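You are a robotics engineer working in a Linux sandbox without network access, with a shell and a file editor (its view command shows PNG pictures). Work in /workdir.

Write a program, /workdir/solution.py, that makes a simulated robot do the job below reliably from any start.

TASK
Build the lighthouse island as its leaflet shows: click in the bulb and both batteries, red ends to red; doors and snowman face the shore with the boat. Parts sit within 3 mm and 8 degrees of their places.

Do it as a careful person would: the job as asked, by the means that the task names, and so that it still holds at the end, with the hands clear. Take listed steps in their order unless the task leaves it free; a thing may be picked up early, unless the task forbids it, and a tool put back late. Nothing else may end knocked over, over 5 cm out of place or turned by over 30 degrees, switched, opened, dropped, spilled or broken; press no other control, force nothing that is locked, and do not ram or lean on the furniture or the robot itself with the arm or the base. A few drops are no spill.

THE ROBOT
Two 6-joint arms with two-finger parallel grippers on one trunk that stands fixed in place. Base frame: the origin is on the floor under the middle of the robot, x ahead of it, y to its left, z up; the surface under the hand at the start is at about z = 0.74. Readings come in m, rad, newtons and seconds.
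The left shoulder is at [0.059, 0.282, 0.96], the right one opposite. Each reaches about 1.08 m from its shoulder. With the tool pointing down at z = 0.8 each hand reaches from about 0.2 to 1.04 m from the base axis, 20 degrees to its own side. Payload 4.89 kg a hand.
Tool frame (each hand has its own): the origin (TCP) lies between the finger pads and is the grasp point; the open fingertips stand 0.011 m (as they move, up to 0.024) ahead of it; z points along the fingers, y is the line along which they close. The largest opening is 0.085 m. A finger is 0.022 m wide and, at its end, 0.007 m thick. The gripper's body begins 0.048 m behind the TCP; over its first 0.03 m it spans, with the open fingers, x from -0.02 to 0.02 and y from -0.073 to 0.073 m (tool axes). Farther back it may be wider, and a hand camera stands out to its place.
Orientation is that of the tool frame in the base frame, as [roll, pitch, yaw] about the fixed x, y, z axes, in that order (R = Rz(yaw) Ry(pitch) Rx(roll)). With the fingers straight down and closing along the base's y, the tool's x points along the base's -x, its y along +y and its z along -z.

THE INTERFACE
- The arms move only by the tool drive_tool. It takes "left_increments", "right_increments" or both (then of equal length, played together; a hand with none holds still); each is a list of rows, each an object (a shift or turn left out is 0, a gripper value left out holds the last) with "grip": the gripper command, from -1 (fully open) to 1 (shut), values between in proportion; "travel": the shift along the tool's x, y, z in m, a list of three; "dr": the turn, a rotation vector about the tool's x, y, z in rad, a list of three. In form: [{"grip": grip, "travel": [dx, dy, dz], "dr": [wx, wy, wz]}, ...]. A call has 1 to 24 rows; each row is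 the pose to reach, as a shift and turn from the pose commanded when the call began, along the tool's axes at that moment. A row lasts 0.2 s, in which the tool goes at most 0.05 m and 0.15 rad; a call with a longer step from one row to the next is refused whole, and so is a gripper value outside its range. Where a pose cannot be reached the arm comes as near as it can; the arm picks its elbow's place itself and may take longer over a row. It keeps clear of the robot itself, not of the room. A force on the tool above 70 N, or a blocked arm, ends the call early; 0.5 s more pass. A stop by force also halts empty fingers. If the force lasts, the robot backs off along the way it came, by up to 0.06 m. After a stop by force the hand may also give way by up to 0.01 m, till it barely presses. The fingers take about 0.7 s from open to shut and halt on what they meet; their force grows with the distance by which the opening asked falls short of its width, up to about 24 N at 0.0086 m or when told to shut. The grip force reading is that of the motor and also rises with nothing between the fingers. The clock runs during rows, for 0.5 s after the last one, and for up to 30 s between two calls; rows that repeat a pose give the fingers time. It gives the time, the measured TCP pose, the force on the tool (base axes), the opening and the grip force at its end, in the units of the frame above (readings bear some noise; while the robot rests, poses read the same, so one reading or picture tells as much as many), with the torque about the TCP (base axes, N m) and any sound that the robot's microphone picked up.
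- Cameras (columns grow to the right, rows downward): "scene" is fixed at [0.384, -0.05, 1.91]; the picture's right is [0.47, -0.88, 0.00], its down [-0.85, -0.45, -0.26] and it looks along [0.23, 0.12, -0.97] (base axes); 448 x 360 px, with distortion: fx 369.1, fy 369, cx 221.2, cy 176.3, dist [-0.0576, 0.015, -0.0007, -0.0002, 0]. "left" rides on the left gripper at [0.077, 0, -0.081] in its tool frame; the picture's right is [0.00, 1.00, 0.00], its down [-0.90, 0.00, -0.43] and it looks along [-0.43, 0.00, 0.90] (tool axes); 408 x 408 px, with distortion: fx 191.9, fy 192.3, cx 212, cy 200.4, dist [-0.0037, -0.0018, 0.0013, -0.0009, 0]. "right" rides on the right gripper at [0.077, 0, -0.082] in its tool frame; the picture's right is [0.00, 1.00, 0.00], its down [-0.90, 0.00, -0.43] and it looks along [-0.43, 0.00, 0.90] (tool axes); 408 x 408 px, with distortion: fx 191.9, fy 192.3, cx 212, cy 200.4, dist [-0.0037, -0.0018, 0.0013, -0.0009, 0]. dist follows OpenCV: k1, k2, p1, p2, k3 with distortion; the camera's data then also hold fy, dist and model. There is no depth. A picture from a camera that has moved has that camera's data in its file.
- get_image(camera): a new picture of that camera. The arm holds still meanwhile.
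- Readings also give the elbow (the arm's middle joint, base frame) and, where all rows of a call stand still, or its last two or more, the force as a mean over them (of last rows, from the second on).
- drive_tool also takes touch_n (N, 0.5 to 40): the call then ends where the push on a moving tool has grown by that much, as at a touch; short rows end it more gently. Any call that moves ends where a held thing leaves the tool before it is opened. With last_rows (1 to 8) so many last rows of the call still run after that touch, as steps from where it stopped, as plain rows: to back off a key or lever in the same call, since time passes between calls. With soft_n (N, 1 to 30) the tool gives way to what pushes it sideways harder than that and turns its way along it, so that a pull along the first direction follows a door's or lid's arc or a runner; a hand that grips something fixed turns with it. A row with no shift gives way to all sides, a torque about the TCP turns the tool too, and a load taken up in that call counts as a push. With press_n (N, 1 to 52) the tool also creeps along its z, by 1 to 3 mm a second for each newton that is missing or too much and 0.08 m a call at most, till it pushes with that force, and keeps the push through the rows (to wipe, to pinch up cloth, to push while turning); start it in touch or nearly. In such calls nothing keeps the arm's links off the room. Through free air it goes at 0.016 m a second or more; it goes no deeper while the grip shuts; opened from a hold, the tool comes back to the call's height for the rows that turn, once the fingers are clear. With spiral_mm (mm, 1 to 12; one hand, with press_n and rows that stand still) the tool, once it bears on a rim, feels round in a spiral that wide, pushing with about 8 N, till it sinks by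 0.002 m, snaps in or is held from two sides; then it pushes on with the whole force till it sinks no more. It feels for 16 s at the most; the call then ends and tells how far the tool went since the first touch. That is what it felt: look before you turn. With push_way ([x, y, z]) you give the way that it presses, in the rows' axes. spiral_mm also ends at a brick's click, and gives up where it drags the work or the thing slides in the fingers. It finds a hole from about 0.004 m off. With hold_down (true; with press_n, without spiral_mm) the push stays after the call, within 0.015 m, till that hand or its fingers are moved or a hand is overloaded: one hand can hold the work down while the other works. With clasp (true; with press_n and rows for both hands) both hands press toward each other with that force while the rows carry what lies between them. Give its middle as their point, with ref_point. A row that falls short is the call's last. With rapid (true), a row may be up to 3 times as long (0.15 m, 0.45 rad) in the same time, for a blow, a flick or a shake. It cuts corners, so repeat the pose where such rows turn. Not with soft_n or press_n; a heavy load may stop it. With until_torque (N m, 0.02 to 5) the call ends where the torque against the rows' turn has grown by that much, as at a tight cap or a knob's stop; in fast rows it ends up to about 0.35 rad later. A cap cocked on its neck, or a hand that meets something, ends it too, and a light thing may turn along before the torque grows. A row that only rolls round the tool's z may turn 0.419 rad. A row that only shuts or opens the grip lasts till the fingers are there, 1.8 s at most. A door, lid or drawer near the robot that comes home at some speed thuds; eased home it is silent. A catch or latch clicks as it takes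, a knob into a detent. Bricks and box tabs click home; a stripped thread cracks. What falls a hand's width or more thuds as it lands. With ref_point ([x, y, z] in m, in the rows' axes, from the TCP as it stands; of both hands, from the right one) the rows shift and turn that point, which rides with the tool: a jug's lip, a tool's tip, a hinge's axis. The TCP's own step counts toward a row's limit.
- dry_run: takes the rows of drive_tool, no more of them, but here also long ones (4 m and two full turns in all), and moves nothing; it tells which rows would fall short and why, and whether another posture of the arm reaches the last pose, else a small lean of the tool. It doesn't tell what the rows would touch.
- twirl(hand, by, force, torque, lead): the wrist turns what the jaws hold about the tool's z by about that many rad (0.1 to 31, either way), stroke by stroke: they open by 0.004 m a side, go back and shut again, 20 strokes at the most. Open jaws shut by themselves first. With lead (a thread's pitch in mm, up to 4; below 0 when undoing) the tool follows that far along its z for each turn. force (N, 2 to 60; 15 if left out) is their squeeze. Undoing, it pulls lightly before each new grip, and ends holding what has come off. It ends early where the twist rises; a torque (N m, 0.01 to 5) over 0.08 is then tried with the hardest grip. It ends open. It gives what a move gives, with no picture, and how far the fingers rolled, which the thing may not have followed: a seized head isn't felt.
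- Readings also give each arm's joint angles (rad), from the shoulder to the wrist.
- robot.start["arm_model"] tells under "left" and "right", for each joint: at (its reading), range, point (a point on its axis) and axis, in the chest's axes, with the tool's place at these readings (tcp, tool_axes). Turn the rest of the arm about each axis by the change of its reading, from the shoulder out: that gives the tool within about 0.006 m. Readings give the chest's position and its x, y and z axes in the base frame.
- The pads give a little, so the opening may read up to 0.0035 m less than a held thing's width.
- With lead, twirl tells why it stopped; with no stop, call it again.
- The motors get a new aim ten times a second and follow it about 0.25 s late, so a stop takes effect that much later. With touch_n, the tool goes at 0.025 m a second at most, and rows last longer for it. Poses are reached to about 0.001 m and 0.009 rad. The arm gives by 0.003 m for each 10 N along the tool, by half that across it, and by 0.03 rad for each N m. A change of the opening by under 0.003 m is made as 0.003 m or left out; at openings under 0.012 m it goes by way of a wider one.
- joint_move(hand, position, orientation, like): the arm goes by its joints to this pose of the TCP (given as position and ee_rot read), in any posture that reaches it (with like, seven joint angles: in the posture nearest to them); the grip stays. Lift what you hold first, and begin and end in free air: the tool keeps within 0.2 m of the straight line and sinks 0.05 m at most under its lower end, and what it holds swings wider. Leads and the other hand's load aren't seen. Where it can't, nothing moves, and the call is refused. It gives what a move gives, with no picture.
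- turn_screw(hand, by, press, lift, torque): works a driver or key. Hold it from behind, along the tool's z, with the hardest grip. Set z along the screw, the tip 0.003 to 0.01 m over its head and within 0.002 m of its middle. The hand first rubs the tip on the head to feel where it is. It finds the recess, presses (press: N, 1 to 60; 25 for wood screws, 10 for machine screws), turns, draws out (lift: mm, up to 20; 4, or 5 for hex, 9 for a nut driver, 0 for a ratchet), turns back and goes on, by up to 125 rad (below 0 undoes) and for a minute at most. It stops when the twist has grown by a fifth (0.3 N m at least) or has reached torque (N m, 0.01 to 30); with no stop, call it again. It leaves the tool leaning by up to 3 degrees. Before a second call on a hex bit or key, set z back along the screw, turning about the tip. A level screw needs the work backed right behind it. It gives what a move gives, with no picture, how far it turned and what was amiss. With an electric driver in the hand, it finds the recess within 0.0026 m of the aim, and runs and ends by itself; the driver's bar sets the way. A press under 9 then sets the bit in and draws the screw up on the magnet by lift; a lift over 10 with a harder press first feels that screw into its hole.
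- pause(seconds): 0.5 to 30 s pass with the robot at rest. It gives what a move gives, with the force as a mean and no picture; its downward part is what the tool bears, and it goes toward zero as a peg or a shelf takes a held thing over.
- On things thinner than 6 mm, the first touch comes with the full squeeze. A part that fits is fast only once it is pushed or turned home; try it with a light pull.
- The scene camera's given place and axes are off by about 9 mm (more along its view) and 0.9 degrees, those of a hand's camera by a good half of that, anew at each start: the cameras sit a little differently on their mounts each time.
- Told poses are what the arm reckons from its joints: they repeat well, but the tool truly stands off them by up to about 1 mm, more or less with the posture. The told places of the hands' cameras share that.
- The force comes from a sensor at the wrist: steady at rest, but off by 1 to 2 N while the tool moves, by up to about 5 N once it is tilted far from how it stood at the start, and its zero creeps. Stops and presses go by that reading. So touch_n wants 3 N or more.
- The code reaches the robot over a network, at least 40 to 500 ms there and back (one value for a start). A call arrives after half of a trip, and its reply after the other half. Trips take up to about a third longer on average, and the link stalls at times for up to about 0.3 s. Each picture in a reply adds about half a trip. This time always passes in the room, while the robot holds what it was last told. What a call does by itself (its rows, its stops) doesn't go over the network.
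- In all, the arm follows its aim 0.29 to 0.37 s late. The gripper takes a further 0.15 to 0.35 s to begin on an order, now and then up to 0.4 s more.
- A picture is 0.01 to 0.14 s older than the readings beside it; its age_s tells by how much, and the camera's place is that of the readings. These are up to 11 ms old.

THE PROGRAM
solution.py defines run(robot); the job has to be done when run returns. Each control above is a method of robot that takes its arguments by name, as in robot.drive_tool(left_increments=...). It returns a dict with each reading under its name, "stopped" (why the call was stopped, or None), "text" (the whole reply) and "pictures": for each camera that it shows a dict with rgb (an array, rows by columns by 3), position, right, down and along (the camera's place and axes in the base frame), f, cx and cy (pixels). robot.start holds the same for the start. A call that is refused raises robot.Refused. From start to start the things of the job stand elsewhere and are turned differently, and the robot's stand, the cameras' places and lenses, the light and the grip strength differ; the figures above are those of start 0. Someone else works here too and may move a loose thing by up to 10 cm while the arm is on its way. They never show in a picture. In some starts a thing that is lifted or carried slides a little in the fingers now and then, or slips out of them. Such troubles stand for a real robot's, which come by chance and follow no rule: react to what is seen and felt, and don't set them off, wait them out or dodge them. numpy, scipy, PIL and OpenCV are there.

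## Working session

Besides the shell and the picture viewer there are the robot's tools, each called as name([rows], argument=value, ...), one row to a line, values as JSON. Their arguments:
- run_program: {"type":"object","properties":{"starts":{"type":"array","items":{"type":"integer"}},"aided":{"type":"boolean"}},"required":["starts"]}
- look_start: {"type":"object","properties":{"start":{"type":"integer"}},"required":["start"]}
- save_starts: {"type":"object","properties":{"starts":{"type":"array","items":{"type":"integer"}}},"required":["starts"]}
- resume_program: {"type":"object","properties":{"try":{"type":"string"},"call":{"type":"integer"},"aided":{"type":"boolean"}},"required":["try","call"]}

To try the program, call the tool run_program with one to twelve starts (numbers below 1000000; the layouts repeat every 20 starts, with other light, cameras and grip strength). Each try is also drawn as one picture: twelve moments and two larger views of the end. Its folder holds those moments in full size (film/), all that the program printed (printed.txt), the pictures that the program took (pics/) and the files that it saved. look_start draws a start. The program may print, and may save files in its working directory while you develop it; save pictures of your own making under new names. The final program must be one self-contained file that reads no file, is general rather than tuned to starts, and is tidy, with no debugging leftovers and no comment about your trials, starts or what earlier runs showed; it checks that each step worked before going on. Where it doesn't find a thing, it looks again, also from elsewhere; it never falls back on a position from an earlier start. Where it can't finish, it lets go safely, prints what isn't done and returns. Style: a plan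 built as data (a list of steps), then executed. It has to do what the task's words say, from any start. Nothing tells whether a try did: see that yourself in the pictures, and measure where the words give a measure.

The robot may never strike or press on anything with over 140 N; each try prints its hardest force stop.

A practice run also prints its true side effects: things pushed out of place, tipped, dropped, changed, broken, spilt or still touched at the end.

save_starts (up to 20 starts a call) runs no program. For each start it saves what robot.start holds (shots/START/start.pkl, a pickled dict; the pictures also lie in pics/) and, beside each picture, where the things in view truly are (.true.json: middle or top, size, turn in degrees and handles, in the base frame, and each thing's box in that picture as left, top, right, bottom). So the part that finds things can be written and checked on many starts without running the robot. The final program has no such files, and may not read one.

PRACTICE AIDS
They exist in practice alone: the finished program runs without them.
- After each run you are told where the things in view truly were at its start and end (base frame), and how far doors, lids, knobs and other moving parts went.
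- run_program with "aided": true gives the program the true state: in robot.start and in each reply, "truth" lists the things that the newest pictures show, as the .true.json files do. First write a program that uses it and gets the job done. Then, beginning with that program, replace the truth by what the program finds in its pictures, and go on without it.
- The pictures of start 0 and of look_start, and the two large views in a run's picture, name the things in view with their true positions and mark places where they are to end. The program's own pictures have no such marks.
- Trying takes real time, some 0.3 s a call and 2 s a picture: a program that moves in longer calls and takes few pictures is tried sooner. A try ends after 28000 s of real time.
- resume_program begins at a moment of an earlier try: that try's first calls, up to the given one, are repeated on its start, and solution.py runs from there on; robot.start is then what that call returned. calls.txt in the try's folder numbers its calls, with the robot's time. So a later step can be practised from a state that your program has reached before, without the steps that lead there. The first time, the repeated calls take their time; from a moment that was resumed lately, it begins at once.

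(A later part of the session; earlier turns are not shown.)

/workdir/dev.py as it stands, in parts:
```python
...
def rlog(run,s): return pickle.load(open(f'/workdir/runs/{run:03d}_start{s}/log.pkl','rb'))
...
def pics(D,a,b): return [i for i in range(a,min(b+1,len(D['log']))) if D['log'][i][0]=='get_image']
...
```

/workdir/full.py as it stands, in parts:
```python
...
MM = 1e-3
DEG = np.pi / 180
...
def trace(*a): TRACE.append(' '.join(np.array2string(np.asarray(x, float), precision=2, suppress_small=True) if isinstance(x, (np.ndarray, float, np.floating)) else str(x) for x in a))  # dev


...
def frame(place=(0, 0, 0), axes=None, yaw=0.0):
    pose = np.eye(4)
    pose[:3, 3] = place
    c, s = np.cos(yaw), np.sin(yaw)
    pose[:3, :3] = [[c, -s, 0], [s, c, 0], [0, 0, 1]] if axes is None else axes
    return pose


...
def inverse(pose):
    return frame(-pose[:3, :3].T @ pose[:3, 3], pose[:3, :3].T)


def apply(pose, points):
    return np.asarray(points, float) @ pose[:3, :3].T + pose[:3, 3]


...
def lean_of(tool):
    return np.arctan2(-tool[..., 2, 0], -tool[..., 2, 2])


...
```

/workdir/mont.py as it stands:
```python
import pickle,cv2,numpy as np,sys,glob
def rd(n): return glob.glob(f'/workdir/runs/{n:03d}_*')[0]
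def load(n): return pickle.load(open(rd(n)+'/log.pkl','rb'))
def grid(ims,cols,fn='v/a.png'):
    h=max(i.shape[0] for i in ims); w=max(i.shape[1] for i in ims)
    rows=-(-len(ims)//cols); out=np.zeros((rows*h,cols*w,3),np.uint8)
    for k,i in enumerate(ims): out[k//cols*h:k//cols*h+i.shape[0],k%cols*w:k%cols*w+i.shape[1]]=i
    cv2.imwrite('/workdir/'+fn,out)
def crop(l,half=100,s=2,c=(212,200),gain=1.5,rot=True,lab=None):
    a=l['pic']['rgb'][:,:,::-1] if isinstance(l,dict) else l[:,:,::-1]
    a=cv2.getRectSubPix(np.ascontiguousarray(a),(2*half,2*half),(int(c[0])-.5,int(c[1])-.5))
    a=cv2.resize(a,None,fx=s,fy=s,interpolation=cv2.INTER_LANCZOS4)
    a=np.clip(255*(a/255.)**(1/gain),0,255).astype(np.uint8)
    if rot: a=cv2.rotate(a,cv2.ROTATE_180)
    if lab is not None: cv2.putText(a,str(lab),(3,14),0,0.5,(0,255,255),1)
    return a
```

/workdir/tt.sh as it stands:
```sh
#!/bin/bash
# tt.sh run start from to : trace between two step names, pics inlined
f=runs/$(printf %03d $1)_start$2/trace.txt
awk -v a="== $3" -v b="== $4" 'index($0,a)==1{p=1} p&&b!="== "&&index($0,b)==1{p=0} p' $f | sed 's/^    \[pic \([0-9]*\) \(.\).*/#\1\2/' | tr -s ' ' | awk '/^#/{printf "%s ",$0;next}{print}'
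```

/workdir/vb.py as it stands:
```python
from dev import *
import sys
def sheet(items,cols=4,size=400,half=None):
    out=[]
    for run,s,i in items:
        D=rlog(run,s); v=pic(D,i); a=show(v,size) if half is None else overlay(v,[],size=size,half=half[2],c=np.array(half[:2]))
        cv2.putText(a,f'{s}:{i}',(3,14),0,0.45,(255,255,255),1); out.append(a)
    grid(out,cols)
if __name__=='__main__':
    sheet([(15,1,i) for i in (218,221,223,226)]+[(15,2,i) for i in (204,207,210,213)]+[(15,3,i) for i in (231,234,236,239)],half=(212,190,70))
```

run_program(starts=[0,4,5,6,7,8,9,10,11,12], aided=true)

```text
start 0: the program ran to its end; ended at 752 s after 385 calls; force stops 0; side effects: none; picture: runs/016_start0/film.png
truly, at the start (base frame, m): island base middle [0.647, 0.071, 0.761], turned 45.0 degrees; widest tower ring middle [0.582, 0.404, 0.756], turned 0.0 degrees; wide tower ring middle [0.955, 0.421, 0.756], turned -16.0 degrees; medium tower ring middle [0.667, 0.463, 0.756], turned -157.0 degrees; narrow tower ring middle [0.507, 0.321, 0.756], turned -52.0 degrees; narrowest tower ring middle [0.85, 0.214, 0.756], turned 121.0 degrees; lighthouse gallery middle [0.763, 0.364, 0.75], turned 132.0 degrees; lantern pane middle [0.928, 0.318, 0.758], turned -45.0 degrees; lantern dome middle [0.843, 0.402, 0.757], turned 102.0 degrees; keeper cottage middle [0.64, -0.185, 0.759], turned 161.0 degrees; cottage roof middle [0.745, -0.168, 0.762], turned -97.0 degrees; palm trunk middle [0.919, -0.242, 0.776], turned 135.0 degrees; palm crown middle [0.659, -0.3, 0.754], turned -154.0 degrees; palm trunk middle [0.784, -0.371, 0.776], turned 171.0 degrees; palm crown middle [0.717, -0.404, 0.754], turned 94.0 degrees; little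 rowboat middle [0.867, -0.117, 0.753], turned 84.0 degrees
truly, at the end (base frame, m): island base middle [0.647, 0.071, 0.761], turned 45.0 degrees; widest tower ring middle [0.574, 0.025, 0.78], turned 43.0 degrees; wide tower ring middle [0.574, 0.025, 0.806], turned -46.0 degrees; medium tower ring middle [0.575, 0.025, 0.832], turned 158.0 degrees; narrow tower ring middle [0.575, 0.024, 0.858], turned -82.0 degrees; lighthouse gallery middle [0.576, 0.024, 0.904], turned 102.0 degrees; lantern dome middle [0.575, 0.023, 0.952], turned 72.0 degrees; keeper cottage middle [0.644, 0.106, 0.783], turned 45.0 degrees; cottage roof middle [0.644, 0.106, 0.817], turned -135.0 degrees; palm trunk middle [0.697, 0.171, 0.8], turned 165.0 degrees; palm crown middle [0.697, 0.17, 0.842], turned -109.0 degrees; palm trunk middle [0.745, 0.115, 0.801], turned -160.0 degrees; palm crown middle [0.744, 0.115, 0.843], turned 147.0 degrees; little rowboat middle [0.68, 0.039, 0.777], turned 45.0 degrees; sand snowman middle [0.622, -0.018, 0.79], turned 44.0 degrees; longish driftwood stick middle [0.66, -0.586, 0.748], turned -86.0 degrees

start 4: the program ran to its end; ended at 625 s after 348 calls; force stops 0; side effects: none; picture: runs/016_start4/film.png
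truly, at the start (base frame, m): island base middle [0.624, -0.064, 0.761], turned 16.0 degrees; widest tower ring middle [0.849, 0.262, 0.756], turned 71.0 degrees; wide tower ring middle [0.846, 0.158, 0.756], turned -57.0 degrees; medium tower ring middle [0.967, 0.282, 0.756], turned -15.0 degrees; narrow tower ring middle [0.591, 0.085, 0.756], turned -3.0 degrees; narrowest tower ring middle [0.691, 0.134, 0.756], turned 0.0 degrees; lighthouse gallery middle [0.636, 0.225, 0.75], turned 85.0 degrees; lantern pane middle [0.751, 0.246, 0.758], turned 31.0 degrees; lantern dome middle [0.833, 0.353, 0.757], turned -63.0 degrees; keeper cottage middle [0.534, -0.423, 0.759], turned 53.0 degrees; cottage roof middle [0.873, -0.191, 0.762], turned -105.0 degrees; palm trunk middle [0.664, -0.224, 0.776], turned 25.0 degrees; palm crown middle [0.679, -0.462, 0.754], turned -162.0 degrees; palm trunk middle [0.793, -0.423, 0.776], turned -180.0 degrees; palm crown middle [0.951, -0.381, 0.754], turned 95.0 degrees; little rowboat middle [0.734, -0.343, 0.753], turned -58.0 degrees
truly, at the end (base frame, m): island base middle [0.624, -0.064, 0.761], turned 16.0 degrees; widest tower ring middle [0.538, -0.07, 0.78], turned 19.0 degrees; wide tower ring middle [0.538, -0.071, 0.806], turned -86.0 degrees; lighthouse gallery middle [0.537, -0.069, 0.904], turned 56.0 degrees; lantern dome middle [0.537, -0.069, 0.952], turned -107.0 degrees; keeper cottage middle [0.638, -0.031, 0.783], turned 16.0 degrees; cottage roof middle [0.639, -0.031, 0.817], turned -164.0 degrees; palm trunk middle [0.716, 0.0, 0.8], turned 42.0 degrees; palm crown middle [0.715, -0.001, 0.842], turned -138.0 degrees; palm trunk middle [0.731, -0.073, 0.8], turned -149.0 degrees; palm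 crown middle [0.73, -0.071, 0.842], turned 119.0 degrees; little rowboat middle [0.638, -0.108, 0.777], turned 16.0 degrees; sand snowman middle [0.56, -0.13, 0.79], turned 16.0 degrees; longish driftwood stick middle [0.66, -0.686, 0.748], turned -86.0 degrees

start 5: the program ran to its end; ended at 730 s after 429 calls; force stops 0; side effects: none; picture: runs/016_start5/film.png
truly, at the start (base frame, m): island base middle [0.574, -0.126, 0.761], turned -19.0 degrees; widest tower ring middle [0.694, 0.193, 0.756], turned -62.0 degrees; wide tower ring middle [0.796, 0.163, 0.756], turned 126.0 degrees; medium tower ring middle [0.715, 0.285, 0.756], turned 151.0 degrees; narrow tower ring middle [0.533, 0.07, 0.756], turned -122.0 degrees; narrowest tower ring middle [0.572, 0.245, 0.756], turned 16.0 degrees; lighthouse gallery middle [0.655, 0.087, 0.75], turned 56.0 degrees; lantern pane middle [0.986, 0.269, 0.758], turned -66.0 degrees; lantern dome middle [0.802, 0.001, 0.757], turned -5.0 degrees; keeper cottage middle [0.632, -0.302, 0.759], turned -177.0 degrees; cottage roof middle [0.65, -0.547, 0.762], turned -178.0 degrees; palm trunk middle [0.712, -0.321, 0.776], turned -164.0 degrees; palm crown middle [0.552, -0.413, 0.754], turned -76.0 degrees; palm trunk middle [0.868, -0.472, 0.776], turned 80.0 degrees; palm crown middle [0.794, -0.471, 0.754], turned 60.0 degrees; little rowboat middle [0.761, -0.378, 0.753], turned -145.0 degrees
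truly, at the end (base frame, m): island base middle [0.556, -0.045, 0.761], turned -18.0 degrees; widest tower ring middle [0.481, 0.0, 0.78], turned -18.0 degrees; wide tower ring middle [0.482, 0.0, 0.806], turned 107.0 degrees; medium tower ring middle [0.482, 0.0, 0.832], turned 117.0 degrees; narrow tower ring middle [0.482, 0.0, 0.858], turned -77.0 degrees; narrowest tower ring middle [0.482, 0.0, 0.884], turned -18.0 degrees; lighthouse gallery middle [0.482, 0.0, 0.904], turned 38.0 degrees; lantern pane middle [0.482, 0.001, 0.924], turned -100.0 degrees; lantern dome middle [0.482, 0.001, 0.952], turned -27.0 degrees; keeper cottage middle [0.586, -0.025, 0.783], turned -19.0 degrees; cottage roof middle [0.586, -0.025, 0.817], turned 161.0 degrees; palm trunk middle [0.668, -0.044, 0.8], turned -137.0 degrees; palm crown middle [0.639, -0.113, 0.843], turned -70.0 degrees; palm trunk middle [0.639, -0.112, 0.801], turned 107.0 degrees; palm crown middle [0.669, -0.043, 0.842], turned 84.0 degrees; little rowboat middle [0.542, -0.088, 0.777], turned -18.0 degrees

start 6: the program ran to its end; ended at 540 s after 299 calls; force stops 0; side effects: lh bulb is still touched; picture: runs/016_start6/film.png
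truly, at the start (base frame, m): island base middle [0.67, -0.112, 0.761], turned -5.0 degrees; widest tower ring middle [0.659, 0.045, 0.756], turned -24.0 degrees; wide tower ring middle [0.823, 0.085, 0.756], turned -75.0 degrees; medium tower ring middle [1.004, 0.212, 0.756], turned 91.0 degrees; narrow tower ring middle [0.55, 0.071, 0.756], turned -113.0 degrees; narrowest tower ring middle [0.69, 0.209, 0.756], turned -149.0 degrees; lighthouse gallery middle [0.892, 0.272, 0.75], turned -121.0 degrees; lantern pane middle [0.492, 0.146, 0.758], turned 65.0 degrees; lantern dome middle [0.791, 0.236, 0.757], turned -70.0 degrees; keeper cottage middle [0.584, -0.29, 0.759], turned -103.0 degrees; cottage roof middle [0.809, -0.369, 0.762], turned 169.0 degrees; palm trunk middle [0.725, -0.36, 0.776], turned -87.0 degrees; palm crown middle [0.861, -0.509, 0.754], turned -151.0 degrees; palm trunk middle [0.826, -0.236, 0.776], turned -123.0 degrees; palm crown middle [0.997, -0.431, 0.754], turned -134.0 degrees; little rowboat middle [0.947, -0.34, 0.753], turned 147.0 degrees
truly, at the end (base frame, m): island base middle [0.67, -0.112, 0.761], turned -5.0 degrees; widest tower ring middle [0.588, -0.086, 0.78], turned -6.0 degrees; wide tower ring middle [0.588, -0.086, 0.806], turned -96.0 degrees; medium tower ring middle [0.588, -0.085, 0.832], turned 69.0 degrees; narrow tower ring middle [0.588, -0.085, 0.858], turned -119.0 degrees; narrowest tower ring middle [0.588, -0.086, 0.884], turned -170.0 degrees; lighthouse gallery middle [0.588, -0.086, 0.904], turned -157.0 degrees; lantern pane middle [0.492, 0.146, 0.758], turned 65.0 degrees; keeper cottage middle [0.695, -0.086, 0.783], turned -5.0 degrees; cottage roof middle [0.696, -0.086,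 0.817], turned 175.0 degrees; palm trunk middle [0.725, -0.36, 0.776], turned -87.0 degrees; palm crown middle [0.861, -0.509, 0.754], turned -151.0 degrees; palm trunk middle [0.826, -0.236, 0.776], turned -123.0 degrees; palm crown middle [0.997, -0.431, 0.754], turned -134.0 degrees; little rowboat middle [0.947, -0.34, 0.753], turned 147.0 degrees; sand snowman middle [0.605, -0.48, 0.766], turned -134.0 degrees
NOT DONE bulb

start 7: the program ran to its end; ended at 618 s after 319 calls; force stops 0; side effects: lh bulb is still touched; picture: runs/016_start7/film.png
truly, at the start (base frame, m): island base middle [0.47, 0.004, 0.761], turned 16.0 degrees; widest tower ring middle [0.572, 0.173, 0.756], turned 68.0 degrees; wide tower ring middle [0.398, 0.188, 0.756], turned -155.0 degrees; medium tower ring middle [0.834, 0.239, 0.756], turned -120.0 degrees; narrow tower ring middle [0.425, 0.318, 0.756], turned 140.0 degrees; narrowest tower ring middle [0.715, 0.201, 0.756], turned 25.0 degrees; lighthouse gallery middle [0.74, 0.336, 0.75], turned -121.0 degrees; lantern pane middle [0.606, 0.343, 0.758], turned -27.0 degrees; lantern dome middle [0.667, 0.036, 0.757], turned -20.0 degrees; keeper cottage middle [0.829, -0.42, 0.759], turned -177.0 degrees; cottage roof middle [0.626, -0.278, 0.762], turned -156.0 degrees; palm trunk middle [0.443, -0.298, 0.776], turned -154.0 degrees; palm crown middle [0.718, -0.403, 0.754], turned 157.0 degrees; palm trunk middle [0.617, -0.395, 0.776], turned -125.0 degrees; palm crown middle [0.449, -0.456, 0.754], turned 22.0 degrees; little rowboat middle [0.699, 0.121, 0.753], turned 88.0 degrees
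truly, at the end (base frame, m): island base middle [0.47, 0.004, 0.761], turned 16.0 degrees; widest tower ring middle [0.383, -0.003, 0.78], turned 18.0 degrees; wide tower ring middle [0.383, -0.002, 0.806], turned 176.0 degrees; medium tower ring middle [0.383, -0.002, 0.832], turned -149.0 degrees; narrow tower ring middle [0.383, -0.002, 0.858], turned 96.0 degrees; lighthouse gallery middle [0.382, -0.002, 0.904], turned -166.0 degrees; lantern pane middle [0.606, 0.343, 0.758], turned -27.0 degrees; lantern dome middle [0.667, 0.036, 0.757], turned -20.0 degrees; keeper cottage middle [0.483, 0.036, 0.783], turned 16.0 degrees; cottage roof middle [0.483, 0.036, 0.817], turned -164.0 degrees; palm trunk middle [0.443, -0.298, 0.776], turned -154.0 degrees; palm crown middle [0.718, -0.403, 0.754], turned 157.0 degrees; palm trunk middle [0.617, -0.395, 0.776], turned -125.0 degrees; palm crown middle [0.449, -0.456, 0.754], turned 22.0 degrees; little rowboat middle [0.699, 0.121, 0.753], turned 88.0 degrees; sand snowman middle [0.916, -0.321, 0.766], turned -140.0 degrees
NOT DONE bulb

start 8: the program ran to its end; ended at 509 s after 258 calls; force stops 0; side effects: none; picture: runs/016_start8/film.png
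truly, at the start (base frame, m): island base middle [0.575, -0.04, 0.761], turned -90.0 degrees; widest tower ring middle [0.461, 0.192, 0.756], turned -83.0 degrees; wide tower ring middle [0.69, 0.152, 0.756], turned -116.0 degrees; medium tower ring middle [0.887, 0.252, 0.756], turned 6.0 degrees; narrow tower ring middle [0.537, 0.172, 0.756], turned -179.0 degrees; narrowest tower ring middle [0.812, 0.266, 0.756], turned 69.0 degrees; lighthouse gallery middle [0.631, 0.319, 0.75], turned -23.0 degrees; lantern pane middle [0.381, 0.233, 0.758], turned 43.0 degrees; lantern dome middle [0.331, -0.032, 0.757], turned -97.0 degrees; keeper cottage middle [0.377, -0.308, 0.759], turned -97.0 degrees; cottage roof middle [0.39, -0.516, 0.762], turned -19.0 degrees; palm trunk middle [0.451, -0.321, 0.776], turned -85.0 degrees; palm crown middle [0.822, -0.373, 0.754], turned 153.0 degrees; palm trunk middle [0.389, -0.189, 0.776], turned -126.0 degrees; palm crown middle [0.703, -0.364, 0.754], turned -151.0 degrees; little rowboat middle [0.43, -0.042, 0.753], turned 11.0 degrees
truly, at the end (base frame, m): island base middle [0.575, -0.04, 0.761], turned -90.0 degrees; widest tower ring middle [0.593, 0.046, 0.78], turned -88.0 degrees; wide tower ring middle [0.593, 0.045, 0.806], turned -131.0 degrees; medium tower ring middle [0.887, 0.252, 0.756], turned 6.0 degrees; narrow tower ring middle [0.537, 0.172, 0.756], turned -179.0 degrees; narrowest tower ring middle [0.812, 0.266, 0.756], turned 69.0 degrees; lighthouse gallery middle [0.631, 0.319, 0.75], turned -23.0 degrees; lantern pane middle [0.381, 0.233, 0.758], turned 43.0 degrees; lantern dome middle [0.331, -0.032, 0.757], turned -97.0 degrees; keeper cottage middle [0.603, -0.062, 0.783], turned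 -90.0 degrees; cottage roof middle [0.604, -0.062, 0.817], turned 90.0 degrees; palm trunk middle [0.537, -0.14, 0.8], turned -69.0 degrees; palm crown middle [0.535, -0.14, 0.842], turned 167.0 degrees; palm trunk middle [0.611, -0.146, 0.8], turned -111.0 degrees; palm crown middle [0.61, -0.147, 0.842], turned -141.0 degrees; little rowboat middle [0.529, -0.041, 0.777], turned -90.0 degrees
NOT DONE medium ring

start 9: the program ran to its end; ended at 614 s after 278 calls; force stops 0; side effects: lh bulb is still touched; picture: runs/016_start9/film.png
truly, at the start (base frame, m): island base middle [0.733, 0.021, 0.761], turned -88.0 degrees; widest tower ring middle [0.545, 0.327, 0.756], turned -123.0 degrees; wide tower ring middle [0.779, 0.325, 0.756], turned 166.0 degrees; medium tower ring middle [0.758, 0.423, 0.756], turned 10.0 degrees; narrow tower ring middle [0.572, 0.124, 0.756], turned -178.0 degrees; narrowest tower ring middle [0.438, 0.35, 0.756], turned -121.0 degrees; lighthouse gallery middle [0.843, 0.428, 0.75], turned 136.0 degrees; lantern pane middle [0.666, 0.369, 0.758], turned -44.0 degrees; lantern dome middle [0.555, 0.413, 0.757], turned -136.0 degrees; keeper cottage middle [0.479, -0.262, 0.759], turned 143.0 degrees; cottage roof middle [0.645, -0.402, 0.762], turned 126.0 degrees; palm trunk middle [0.888, -0.289, 0.776], turned -31.0 degrees; palm crown middle [0.846, -0.176, 0.754], turned 38.0 degrees; palm trunk middle [0.594, 0.021, 0.776], turned 81.0 degrees; palm crown middle [0.597, -0.127, 0.754], turned 135.0 degrees; little rowboat middle [0.937, -0.201, 0.753], turned 114.0 degrees
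truly, at the end (base frame, m): island base middle [0.733, 0.021, 0.761], turned -88.0 degrees; widest tower ring middle [0.749, 0.107, 0.78], turned -89.0 degrees; wide tower ring middle [0.749, 0.107, 0.806], turned 154.0 degrees; medium tower ring middle [0.749, 0.106, 0.832], turned -18.0 degrees; narrow tower ring middle [0.749, 0.106, 0.858], turned -176.0 degrees; narrowest tower ring middle [0.748, 0.106, 0.884], turned -149.0 degrees; lighthouse gallery middle [0.748, 0.106, 0.904], turned 124.0 degrees; lantern pane middle [0.666, 0.369, 0.758], turned -44.0 degrees; lantern dome middle [0.555, 0.413, 0.757], turned -136.0 degrees; keeper cottage middle [0.762, 0.0, 0.783], turned -88.0 degrees; cottage roof middle [0.763, 0.0, 0.817], turned 92.0 degrees; palm trunk middle [0.888, -0.289, 0.776], turned -31.0 degrees; palm crown middle [0.846, -0.176, 0.754], turned 38.0 degrees; palm trunk middle [0.594, 0.021, 0.776], turned 81.0 degrees; palm crown middle [0.597, -0.127, 0.754], turned 135.0 degrees; little rowboat middle [0.937, -0.201, 0.753], turned 114.0 degrees
NOT DONE bulb

start 10: the program ran to its end; ended at 726 s after 377 calls; force stops 0; side effects: none; picture: runs/016_start10/film.png
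truly, at the start (base frame, m): island base middle [0.685, 0.053, 0.761], turned -94.0 degrees; widest tower ring middle [0.483, 0.066, 0.756], turned -45.0 degrees; wide tower ring middle [0.536, 0.281, 0.756], turned -53.0 degrees; medium tower ring middle [0.776, 0.355, 0.756], turned 110.0 degrees; narrow tower ring middle [0.54, 0.162, 0.756], turned 12.0 degrees; narrowest tower ring middle [0.952, 0.368, 0.756], turned -94.0 degrees; lighthouse gallery middle [0.801, 0.251, 0.75], turned 141.0 degrees; lantern pane middle [0.714, 0.253, 0.758], turned -121.0 degrees; lantern dome middle [0.891, 0.22, 0.757], turned 18.0 degrees; keeper cottage middle [0.527, -0.173, 0.759], turned 155.0 degrees; cottage roof middle [0.711, -0.191, 0.762], turned -58.0 degrees; palm trunk middle [0.812, -0.267, 0.776], turned 117.0 degrees; palm crown middle [0.598, -0.395, 0.754], turned 131.0 degrees; palm trunk middle [0.683, -0.319, 0.776], turned 1.0 degrees; palm crown middle [0.825, -0.327, 0.754], turned -82.0 degrees; little rowboat middle [0.565, 0.009, 0.753], turned 89.0 degrees
truly, at the end (base frame, m): island base middle [0.685, 0.053, 0.761], turned -94.0 degrees; widest tower ring middle [0.709, 0.136, 0.78], turned -92.0 degrees; wide tower ring middle [0.709, 0.136, 0.806], turned -71.0 degrees; medium tower ring middle [0.709, 0.136, 0.832], turned 91.0 degrees; narrow tower ring middle [0.709, 0.136, 0.858], turned 8.0 degrees; narrowest tower ring middle [0.708, 0.136, 0.884], turned -113.0 degrees; lighthouse gallery middle [0.708, 0.135, 0.904], turned 137.0 degrees; lantern dome middle [0.709, 0.135, 0.952], turned 14.0 degrees; keeper cottage middle [0.712, 0.029, 0.783], turned -94.0 degrees; cottage roof middle [0.711, 0.029, 0.817], turned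 -94.0 degrees; palm trunk middle [0.714, -0.055, 0.8], turned 128.0 degrees; palm crown middle [0.639, -0.044, 0.842], turned 163.0 degrees; palm trunk middle [0.641, -0.044, 0.8], turned 27.0 degrees; palm crown middle [0.715, -0.057, 0.842], turned -43.0 degrees; little rowboat middle [0.639, 0.055, 0.777], turned -94.0 degrees; sand snowman middle [0.644, 0.135, 0.79], turned -93.0 degrees
NOT DONE bulb

start 11: the program ran to its end; ended at 870 s after 587 calls; force stops 0; side effects: lh lantern is still touched; picture: runs/016_start11/film.png
truly, at the start (base frame, m): island base middle [0.601, -0.045, 0.761], turned 9.0 degrees; widest tower ring middle [0.74, 0.191, 0.756], turned 3.0 degrees; wide tower ring middle [0.505, 0.229, 0.756], turned 163.0 degrees; medium tower ring middle [0.783, 0.301, 0.756], turned -88.0 degrees; narrow tower ring middle [0.652, 0.195, 0.756], turned -40.0 degrees; narrowest tower ring middle [0.959, 0.246, 0.756], turned 125.0 degrees; lighthouse gallery middle [0.61, 0.343, 0.75], turned -128.0 degrees; lantern pane middle [0.939, 0.386, 0.758], turned -160.0 degrees; lantern dome middle [0.858, 0.119, 0.757], turned 2.0 degrees; keeper cottage middle [0.702, -0.437, 0.759], turned -77.0 degrees; cottage roof middle [0.756, -0.32, 0.762], turned -6.0 degrees; palm trunk middle [0.679, -0.23, 0.776], turned -95.0 degrees; palm crown middle [0.554, -0.276, 0.754], turned -62.0 degrees; palm trunk middle [0.825, -0.48, 0.776], turned -4.0 degrees; palm crown middle [0.93, -0.345, 0.754], turned -3.0 degrees; little rowboat middle [0.828, -0.168, 0.753], turned 135.0 degrees
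truly, at the end (base frame, m): island base middle [0.601, -0.045, 0.761], turned 9.0 degrees; widest tower ring middle [0.514, -0.041, 0.78], turned 8.0 degrees; wide tower ring middle [0.514, -0.041, 0.806], turned 141.0 degrees; medium tower ring middle [0.514, -0.042, 0.832], turned -124.0 degrees; narrow tower ring middle [0.514, -0.042, 0.858], turned -61.0 degrees; narrowest tower ring middle [0.513, -0.043, 0.884], turned 88.0 degrees; lighthouse gallery middle [0.513, -0.043, 0.904], turned -167.0 degrees; lantern pane middle [0.362, 0.521, 1.011], turned -160.0 degrees; lantern dome middle [0.858, 0.119, 0.757], turned 2.0 degrees; keeper cottage middle [0.617, -0.014, 0.783], turned 9.0 degrees; cottage roof middle [0.617, -0.015, 0.817], turned 9.0 degrees; palm trunk middle [0.679, -0.23, 0.776], turned -95.0 degrees; palm crown middle [0.554, -0.276, 0.754], turned -62.0 degrees; palm trunk middle [0.825, -0.48, 0.776], turned -4.0 degrees; palm crown middle [0.93, -0.345, 0.754], turned -3.0 degrees; little rowboat middle [0.828, -0.168, 0.753], turned 135.0 degrees
NOT DONE bulb
NOT DONE pane

start 12: the program ran to its end; ended at 404 s after 225 calls; force stops 0; side effects: lh bulb is still touched; picture: runs/016_start12/film.png
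truly, at the start (base frame, m): island base middle [0.68, 0.023, 0.761], turned -82.0 degrees; widest tower ring middle [0.504, 0.079, 0.756], turned 132.0 degrees; wide tower ring middle [0.783, 0.327, 0.756], turned 33.0 degrees; medium tower ring middle [0.929, 0.388, 0.756], turned 101.0 degrees; narrow tower ring middle [0.626, 0.216, 0.756], turned -70.0 degrees; narrowest tower ring middle [0.901, 0.285, 0.756], turned -108.0 degrees; lighthouse gallery middle [0.519, 0.191, 0.75], turned 15.0 degrees; lantern pane middle [0.724, 0.219, 0.758], turned -162.0 degrees; lantern dome middle [0.84, 0.159, 0.757], turned -148.0 degrees; keeper cottage middle [0.46, -0.286, 0.759], turned 93.0 degrees; cottage roof middle [0.709, -0.21, 0.762], turned -128.0 degrees; palm trunk middle [0.499, -0.18, 0.776], turned 60.0 degrees; palm crown middle [0.632, -0.402, 0.754], turned 159.0 degrees; palm trunk middle [0.561, -0.309, 0.776], turned 32.0 degrees; palm crown middle [0.847, -0.334, 0.754], turned 108.0 degrees; little rowboat middle [0.792, -0.178, 0.753], turned 89.0 degrees
truly, at the end (base frame, m): island base middle [0.68, 0.023, 0.761], turned -82.0 degrees; widest tower ring middle [0.686, 0.109, 0.78], turned -81.0 degrees; wide tower ring middle [0.686, 0.109, 0.806], turned 11.0 degrees; medium tower ring middle [0.686, 0.11, 0.832], turned 78.0 degrees; narrow tower ring middle [0.686, 0.109, 0.858], turned -76.0 degrees; narrowest tower ring middle [0.686, 0.109, 0.884], turned -115.0 degrees; lighthouse gallery middle [0.686, 0.109, 0.904], turned 8.0 degrees; lantern pane middle [0.724, 0.219, 0.758], turned -162.0 degrees; lantern dome middle [0.84, 0.159, 0.757], turned -148.0 degrees; keeper cottage middle [0.711, 0.005, 0.783], turned -82.0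 degrees; cottage roof middle [0.711, 0.005, 0.817], turned -82.0 degrees; palm trunk middle [0.499, -0.18, 0.776], turned 60.0 degrees; palm crown middle [0.632, -0.402, 0.754], turned 159.0 degrees; palm trunk middle [0.561, -0.309, 0.776], turned 32.0 degrees; palm crown middle [0.847, -0.334, 0.754], turned 108.0 degrees; little rowboat middle [0.792, -0.178, 0.753], turned 89.0 degrees
NOT DONE bulb
```

```bash
cd /workdir; cat > ev.sh <<'E'
#!/bin/bash
# ev.sh run : events of all starts
for d in runs/$(printf %03d $1)_start*; do echo "-- ${d##*_}"; awk '/^==/{st=$0;next} /^    \[pic/{p=$2;next} /TROUBLE|SLID|FAILED|NOT DONE|anew|restage|Error|^set .* [1-9][0-9]* -?[0-9]+\.[0-9]* \[/{ if($0!=last) print "  " substr(st,4) " #" p ": " $0; last=$0}' $d/trace.txt | tr -s ' ' | cut -c1-130 | head -${2:-14}; done
E
chmod +x ev.sh; ./ev.sh 16
```

```text
-- start0
 back battery 48 #55: load [0.1 0.1 0. ] 0.80 [ 0.5 -0.2 0.7] 0.89 SLID
 front battery 69 #80: load [-0. -0. -0.] 0.66 [-0.5 1.7 2.8] 0.76 SLID
 bulb 214 #223: load [-0. 0. -0.] 0.57 [-0.5 -2. 2.5] 0.74 SLID
 bulb 214 #227: island anew 0.28 [0.65 0.07] 0.68
 bulb 214 #227: TROUBLE the island is not where it was
 bulb 214 #243: load [ 0. -0.1 -0. ] 0.59 [-0.5 -2.3 2.7] 0.66 SLID
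 bulb 214 #246: load [-0.1 0.2 -0. ] 0.60 [-0.5 1.1 -2.8] 0.73 SLID
 bulb 214 #261: CHECK FAILED
 back palm crown 317 #328: TROUBLE the right hand was stopped on its way: None
-- start10
 back battery 48 #55: load [ 0. 0. -0.] 0.79 [ 0. -0. 0.7] 0.87 SLID
 front battery 68 #76: load [-0. -0.2 0. ] 0.59 [0.5 0.5 2.9] 0.79 SLID
 front battery 68 #82: set front battery 1 11.33 [ 0.09 -0.31] [-0.6 1.8 1.1] True 3.01
 front battery 68 #85: load [-0. -0.1 -0. ] 0.56 [-0.5 -0.5 -2.5] 0.65 SLID
 front battery 68 #85: set front battery 2 5.86 [ 0.46 -0.13] [-0.2 0.5 0.2] True 3.01
 cottage 95 #97: TROUBLE the cottage is not where it was
 bulb 214 #227: load [-0. 0.1 0. ] 0.50 [ 6.1 2.8 22.1] 0.74 SLID
 bulb 214 #227: TROUBLE the bulb has turned in the fingers
 bulb 214 #229: load [-0. -0.2 0. ] 0.44 [ 0. 0.9 -0. ] 0.62 SLID
 bulb 214 #234: TROUBLE the bulb is not where it was
 bulb 214 #238: TROUBLE the fingers missed the bulb
 bulb 214 #259: TROUBLE the bulb is not where it was
 bulb 214 #259: NOT DONE bulb
 snowman 338 #355: TROUBLE the right hand was stopped on its way: None
-- start11
 back battery 48 #53: TROUBLE the battery slipped out of the fingers
 front battery 76 #86: load [ 0. -0.1 0. ] 0.68 [ 0.5 -1.9 -2.6] 0.81 SLID
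 front battery 76 #89: set front battery 1 9.66 [-0.21 -0.01] [-1.6 0.3 1. ] True -12.61
 front battery 76 #92: set front battery 2 8.98 [-0.32 -0.04] [ 0. -0.1 0.2] True -12.61
 front battery 76 #95: set front battery 3 4.15 [ 0.41 -0.26] [-0.1 -1.6 3.7] False -12.61
 narrowest ring 188 #193: TROUBLE the narrowest ring slipped out of the fingers
 bulb 222 #229: TROUBLE the bulb slipped out of the fingers
 bulb 222 #257: TROUBLE no bulb is to be seen
 bulb 222 #357: NOT DONE bulb
 pane 357 #363: TROUBLE the pane slipped out of the fingers
 pane 357 #379: set pane 1 19.06 [ 0.16 -0.58] [ 1.3 -1.5 0.2] True 0.03
 pane 357 #382: set pane 2 18.05 [ 0.44 -0.34] [ 1.3 -0.4 1.1] True 0.03
 pane 357 #385: set pane 3 17.88 [ 0.37 -0.48] [ 1.4 -1. 0.9] True 0.03
 pane 357 #388: set pane 4 17.91 [ 0.49 -0.1 ] [ 1.3 -0.5 0.5] True 0.03
-- start12
 bulb 211 #224: load [-0. 0. 0.] 0.44 [ 6.7 -0. 30.6] 0.70 SLID
 bulb 211 #224: TROUBLE the bulb has turned in the fingers
 bulb 211 #224: TROUBLE there is no room to put the bulb down
 bulb 211 #224: NOT DONE bulb
-- start4
 bulb 203 #213: load [ 0.1 -0.1 -0. ] 0.61 [-0.5 -3.3 2.6] 0.73 SLID
 bulb 203 #216: load [ 0.1 -0.1 -0. ] 0.68 [ 0.5 3.7 -2.8] 0.76 SLID
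 pane 227 #230: TROUBLE the pane is not where it was
-- start5
 back battery 48 #59: island anew 0.66 [ 0.56 -0.05] 0.75
 back battery 48 #59: TROUBLE the island is not where it was
 back battery 48 #73: load [ 0. -0.1 0. ] 0.72 [ 0.5 -0.5 0.5] 0.80 SLID
 front battery 86 #96: load [-0.1 -0.1 0. ] 0.65 [-0.5 1.4 2.7] 0.77 SLID
 roof 122 #127: TROUBLE the roof slipped out of the fingers
 widest ring 143 #153: TROUBLE the widest ring slipped out of the fingers
 narrow ring 197 #205: load [-0.1 -0.2 0. ] 0.23 [ 0.1 -6.1 0.1] 0.86 SLID
 bulb 237 #249: TROUBLE the bulb has turned in the fingers
 bulb 237 #251: load [0. 0.1 0. ] 0.67 [ 0.5 -0.1 0.1] 0.74 SLID
 bulb 237 #266: TROUBLE the bulb has turned in the fingers
 bulb 237 #285: load [0. 0. 0.] 0.59 [0.5 1. 2.9] 0.74 SLID
 bulb 237 #300: load [-0. 0.1 0. ] 0.42 [ 0.5 1. -0. ] 0.51 SLID
 snowman 390 #409: load [ 0.1 0.4 -0. ] 0.26 [0. 3.8 0.5] 0.62 SLID
-- start6
 back battery 48 #55: load [ 0. -0. 0.] 0.41 [0.5 0.9 3. ] 0.59 SLID
 back battery 48 #61: set back battery 1 11.8 [0.26 0.18] [0.3 0. 0.6] True 3.23
 back battery 48 #64: set back battery 2 6.28 [-0.01 -0.11] [ 0. -0.6 0.2] True 3.23
 front battery 74 #81: load [ 0. -0. 0.] 0.47 [0.5 0.7 2.8] 0.63 SLID
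 front battery 74 #87: set front battery 1 10.96 [-0.19 0.33] [ 0.1 0. -0.2] True 2.96
 front battery 74 #90: load [0. 0.1 0. ] 0.59 [-0.5 -0.4 -3.1] 0.69 SLID
 front battery 74 #90: set front battery 2 5.46 [-0.09 -0.16] [0.6 0.1 0.4] True 2.96
 cottage 100 #102: TROUBLE the cottage is not where it was
 narrowest ring 199 #206: load [ 0.2 -0.2 0. ] 0.69 [ 0.7 -0.9 0.2] 0.81 SLID
 gallery 212 #231: CHECK FAILED
 bulb 231 #238: TROUBLE the right hand has no way there
 bulb 231 #240: load [ 0.1 0.2 -0. ] 0.54 [0.5 1. 2.5] 0.67 SLID
 bulb 231 #250: TROUBLE the right hand has no way there
 bulb 231 #264: load [0. 0. 0.] 0.52 [0.5 0.7 2.6] 0.59 SLID
-- start7
 bulb 204 #218: island anew 0.23 [0.47 0. ] 0.49
 bulb 204 #218: TROUBLE the island is not where it was
 bulb 204 #238: island anew 0.23 [0.47 0. ] 0.47
 bulb 204 #238: TROUBLE the island is not where it was
 bulb 204 #240: load [ 0. -0. 0.] 0.65 [ 0.5 -0.2 0.3] 0.73 SLID
 bulb 204 #258: island anew 0.23 [0.47 0. ] 0.49
 bulb 204 #258: TROUBLE the island is not where it was
 bulb 204 #260: load [ 0. -0. -0.] 0.63 [0. 1.2 2.8] 0.75 SLID
 bulb 204 #278: island anew 0.25 [0.47 0. ] 0.47
 bulb 204 #278: TROUBLE the island is not where it was
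 bulb 204 #298: island anew 0.24 [0.47 0. ] 0.49
 bulb 204 #298: TROUBLE the island is not where it was
 bulb 204 #318: island anew 0.22 [0.47 0. ] 0.47
 bulb 204 #318: TROUBLE the island is not where it was
-- start8
 back battery 48 #55: load [ 0.1 -0. -0. ] 0.48 [ 0.5 0.7 -3. ] 0.61 SLID
 back battery 48 #58: load [-0.1 -0. -0. ] 0.45 [ 0.5 -1.9 3.2] 0.61 SLID
 back battery 48 #61: set back battery 1 4.74 [ 0.12 -0.27] [-1.2 -0.4 4.3] False -0.03
 front battery 71 #82: load [ 0. -0. 0.] 0.63 [0.5 0.7 2.7] 0.74 SLID
 front battery 71 #85: set front battery 1 11.63 [0.51 0.08] [0.5 0.2 0.8] True 2.7
 front battery 71 #88: load [0. 0. 0.] 0.53 [-0.5 -0.7 -2.7] 0.62 SLID
 front battery 71 #88: set front battery 2 5.48 [-0.15 0.04] [0.8 0.5 0.4] True 2.7
 medium ring 164 #164: TROUBLE the medium ring cannot be got at
 medium ring 164 #174: NOT DONE medium ring
-- start9
 back battery 48 #55: load [ 0.1 0.1 -0. ] 0.64 [0.5 0. 1. ] 0.83 SLID
 bulb 201 #214: island anew 0.49 [0.73 0.02] 0.49
 bulb 201 #214: TROUBLE the island is not where it was
 bulb 201 #225: TROUBLE the fingers missed the bulb
 bulb 201 #254: load [-0.1 0.1 0. ] 0.40 [ -2.9 -2.2 -10. ] 0.73 SLID
 bulb 201 #254: TROUBLE the bulb has turned in the fingers
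 bulb 201 #256: TROUBLE the bulb slipped out of the fingers
 bulb 201 #273: load [ 0. -0.1 0. ] 0.63 [-0.5 -4.6 3.2] 0.71 SLID
 bulb 201 #276: load [ 0. -0. -0.] 0.25 [ 0.1 -3.8 15.7] 0.67 SLID
 bulb 201 #276: TROUBLE the bulb has turned in the fingers
 bulb 201 #276: NOT DONE bulb
```

```bash
cd /workdir && cat > an1.py <<'E'
from dev import *
import sys
def toolof(r,h): return frame(r[h+'_position'],Rotation.from_euler('xyz',r[h+'_ee_rot']).as_matrix())
def holds(D):
    """list of holds: (hand, name, [(i, local centre, tilt, yaw, tool)], end text)"""
    out=[];cur=None;last={}
    for i,(n,kw,r) in enumerate(D['log']):
        if n=='drive_tool' and 'refused' not in r:
            h=[k for k in kw if 'increments' in k][0].split('_')[0]; last[h]=r
            g=kw[h+'_increments'][-1].get('grip')
            if g is not None and g>0.99 and r[h+'_width']>0.005: cur=dict(h=h,i=i,w=r[h+'_width'],seen=[],end=None); out.append(cur)
            elif cur and cur['end'] is None and h==cur['h'] and (g is not None and g<0.99): cur['end']=(i,'let go')
            elif cur and cur['end'] is None and h==cur['h'] and r[h+'_width']<cur['w']-0.004: cur['end']=(i,'LOST',r[h+'_position'],r['stopped'],r['clock'])
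        if n=='get_image' and cur and cur['end'] is None and r.get('truth'):
            T=toolof(last[cur['h']],cur['h']); t=min(r['truth'],key=lambda t:np.linalg.norm(np.array(t['centre'])-T[:3,3]))
            if cur['seen']: 
                c=[t for t in r['truth'] if t['name']==cur['name']]
                if not c: continue
                t=min(c,key=lambda t:np.linalg.norm(np.array(t['centre'])-T[:3,3]))
            if np.linalg.norm(np.array(t['centre'])-T[:3,3])<0.05: cur['name']=t['name']; cur['seen'].append((i,apply(inverse(T),t['centre'])/MM,t['tilt'],t['yaw'],lean_of(T)/DEG))
    return out
if __name__=='__main__':
  run=int(sys.argv[1])
  for d in sorted(glob.glob(f'runs/{run:03d}_start*')):
    s=int(d.split('start')[1]); D=rlog(run,s); print('--',s)
    H=holds(D)
    if s==0: print([t for t in D['log'][H[0]['i']+1][2]['truth']][:2])
    for H in H:
        S=H['seen']
        ch=[(b[0],(b[1]-a[1]).round(1),a[2],b[2]) for a,b in zip(S,S[1:]) if np.linalg.norm(b[1]-a[1])>1.5]
        if ch or (H['end'] and H['end'][1]=='LOST'): print('  ',H.get('name'),H['i'],H['w'],ch,H['end'] if H['end'] and H['end'][1]=='LOST' else '')
E
python an1.py 16
```

```text
-- 0
[{'name': 'island base', 'centre': [0.647, 0.071, 0.761], 'size': [0.28, 0.15, 0.042], 'yaw': 45.0, 'tilt': 0, 'foot_top_z': [0.74, 0.782]}, {'name': 'widest tower ring', 'centre': [0.582, 0.404, 0.756], 'size': [0.058, 0.057, 0.033], 'yaw': 0.0, 'tilt': 0, 'foot_top_z': [0.74, 0.773]}]
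-- 10
-- 11
   None 52 0.0136 [] (54, 'LOST', [0.7129, 0.0158, 0.8438], 'stopped in row 7 (right hand): the held thing left the tool; the commanded pose is now the measured one', 88.3)
   narrowest tower ring 192 0.0384 [] (194, 'LOST', [0.6638, 0.0993, 0.8614], 'stopped in row 11 (left hand): the held thing left the tool; the commanded pose is now the measured one', 308.6)
   None 226 0.0136 [] (230, 'LOST', [0.5723, -0.016, 0.931], 'stopped in row 7 (left hand): the held thing left the tool; the commanded pose is now the measured one', 369.9)
   lantern pane 362 0.0333 [] (364, 'LOST', [0.6244, 0.0241, 0.9199], 'stopped in row 15 (left hand): the held thing left the tool; the commanded pose is now the measured one', 588.5)
-- 12
-- 4
   keeper cottage 96 0.06 [(99, array([ 0.5, -1.4,  0.4]), 0, 0)] 
-- 5
   cottage roof 126 0.0159 [] (128, 'LOST', [0.6185, -0.0775, 0.8808], 'stopped in row 14 (right hand): the held thing left the tool; the commanded pose is now the measured one', 206.4)
   widest tower ring 152 0.0559 [] (154, 'LOST', [0.5879, 0.0969, 0.8551], 'stopped in row 7 (left hand): the held thing left the tool; the commanded pose is now the measured one', 249.8)
   narrow tower ring 202 0.0432 [(205, array([-0.3, -0.2,  6.6]), 0, 0)] 
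-- 6
-- 7
   keeper cottage 98 0.0601 [(102, array([ 1.7,  1.2, -0. ]), 0, 0)] 
-- 8
-- 9
   None 249 0.0133 [] (258, 'LOST', [0.5363, 0.1403, 0.7758], "stopped in row 15 (right hand): the force on the tool changed by as much as was asked; the commanded pose now lies on the row's line, as far along as the tool got", 562.8)
```

```bash
cd /workdir && ./tt.sh 16 11 "bulb" "pane" | head -12;  ./tt.sh 16 11 "pane" "" | head -16; python - <<'P'
from vb import *
D=rlog(16,11); print(pics(D,222,240),pics(D,357,380))
sheet([(16,11,i) for i in (56,196,229,232,366,368,373,376)],size=380)
P
```

```text
== bulb 222
route left 3.01 4.97 10. 285.
#224l refind bulb 0.63 [-0.32 -0.71] -0.64
gripped bulb 13.6 [0.24 0.54 2.08] [ 2.1 -0.7 1.2]
#227l held [ 0.25 0.15 -0.06] 0.64
#229l TROUBLE the bulb slipped out of the fingers
#232l #234l #236l #238l #240l #242l #244l #247r #249r #251r #253r #255r #257r TROUBLE no bulb is to be seen
#259r #261r #263r #265r #267r #269r #272l #274l #276l #278l #280l #282l TROUBLE no bulb is to be seen
#284l #286l #288l #290l #292l #294l #297r #299r #301r #303r #305r #307r TROUBLE no bulb is to be seen
#309r #311r #313r #315r #317r #319r #322l #324l #326l #328l #330l #332l TROUBLE no bulb is to be seen
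#334l #336l #338l #340l #342l #344l #347r #349r #351r #353r #355r #357r TROUBLE no bulb is to be seen
NOT DONE bulb
== pane 357
route left 0.83 -30. -0. 315.
#360l refind pane 0.74 [ 0.31 -0.05] 0.
gripped pane 33.3 [-0.4 -0.03 0.79] [ 1.3 -0.6 -0.6]
#363l held [0.08 0.14 0. ] 0.68
TROUBLE the pane slipped out of the fingers
#366l route left 0.83 -15. -0. 330.
#368l refind pane 0.76 [-0.46 0.45] 0.
gripped pane 33.9 [ 0.06 -0.15 0. ] [ 2.1 -1.1 -0.7]
#371l held [ 0.06 0.15 -0. ] 0.73
#373l load [ 0. 0.1 -0. ] 0.69 
island [-0.55 0.27] -0.05 0.58
under [0.11 0.34 0. ] 0.47
#376l load [-0.1 0.1 0. ] 0.69 
set pane 0 22.49 [ 0.61 -0.19] [ 1.5 -0.8 1.2] True 0.03
#379l load [-0. 0. 0.] 0.67 
[222, 224, 227, 229, 232, 234, 236, 238, 240] [357, 360, 363, 366, 368, 371, 373, 376, 379]
```

```bash
cd /workdir && python - <<'P'
from vb import *
sheet([(16,11,i) for i in (56,196,229,232,366,373,376)]+[(16,5,130),(16,5,156),(15,1,238),(16,12,221),(16,12,224)],size=400)
P
```

```text
(no output)
```

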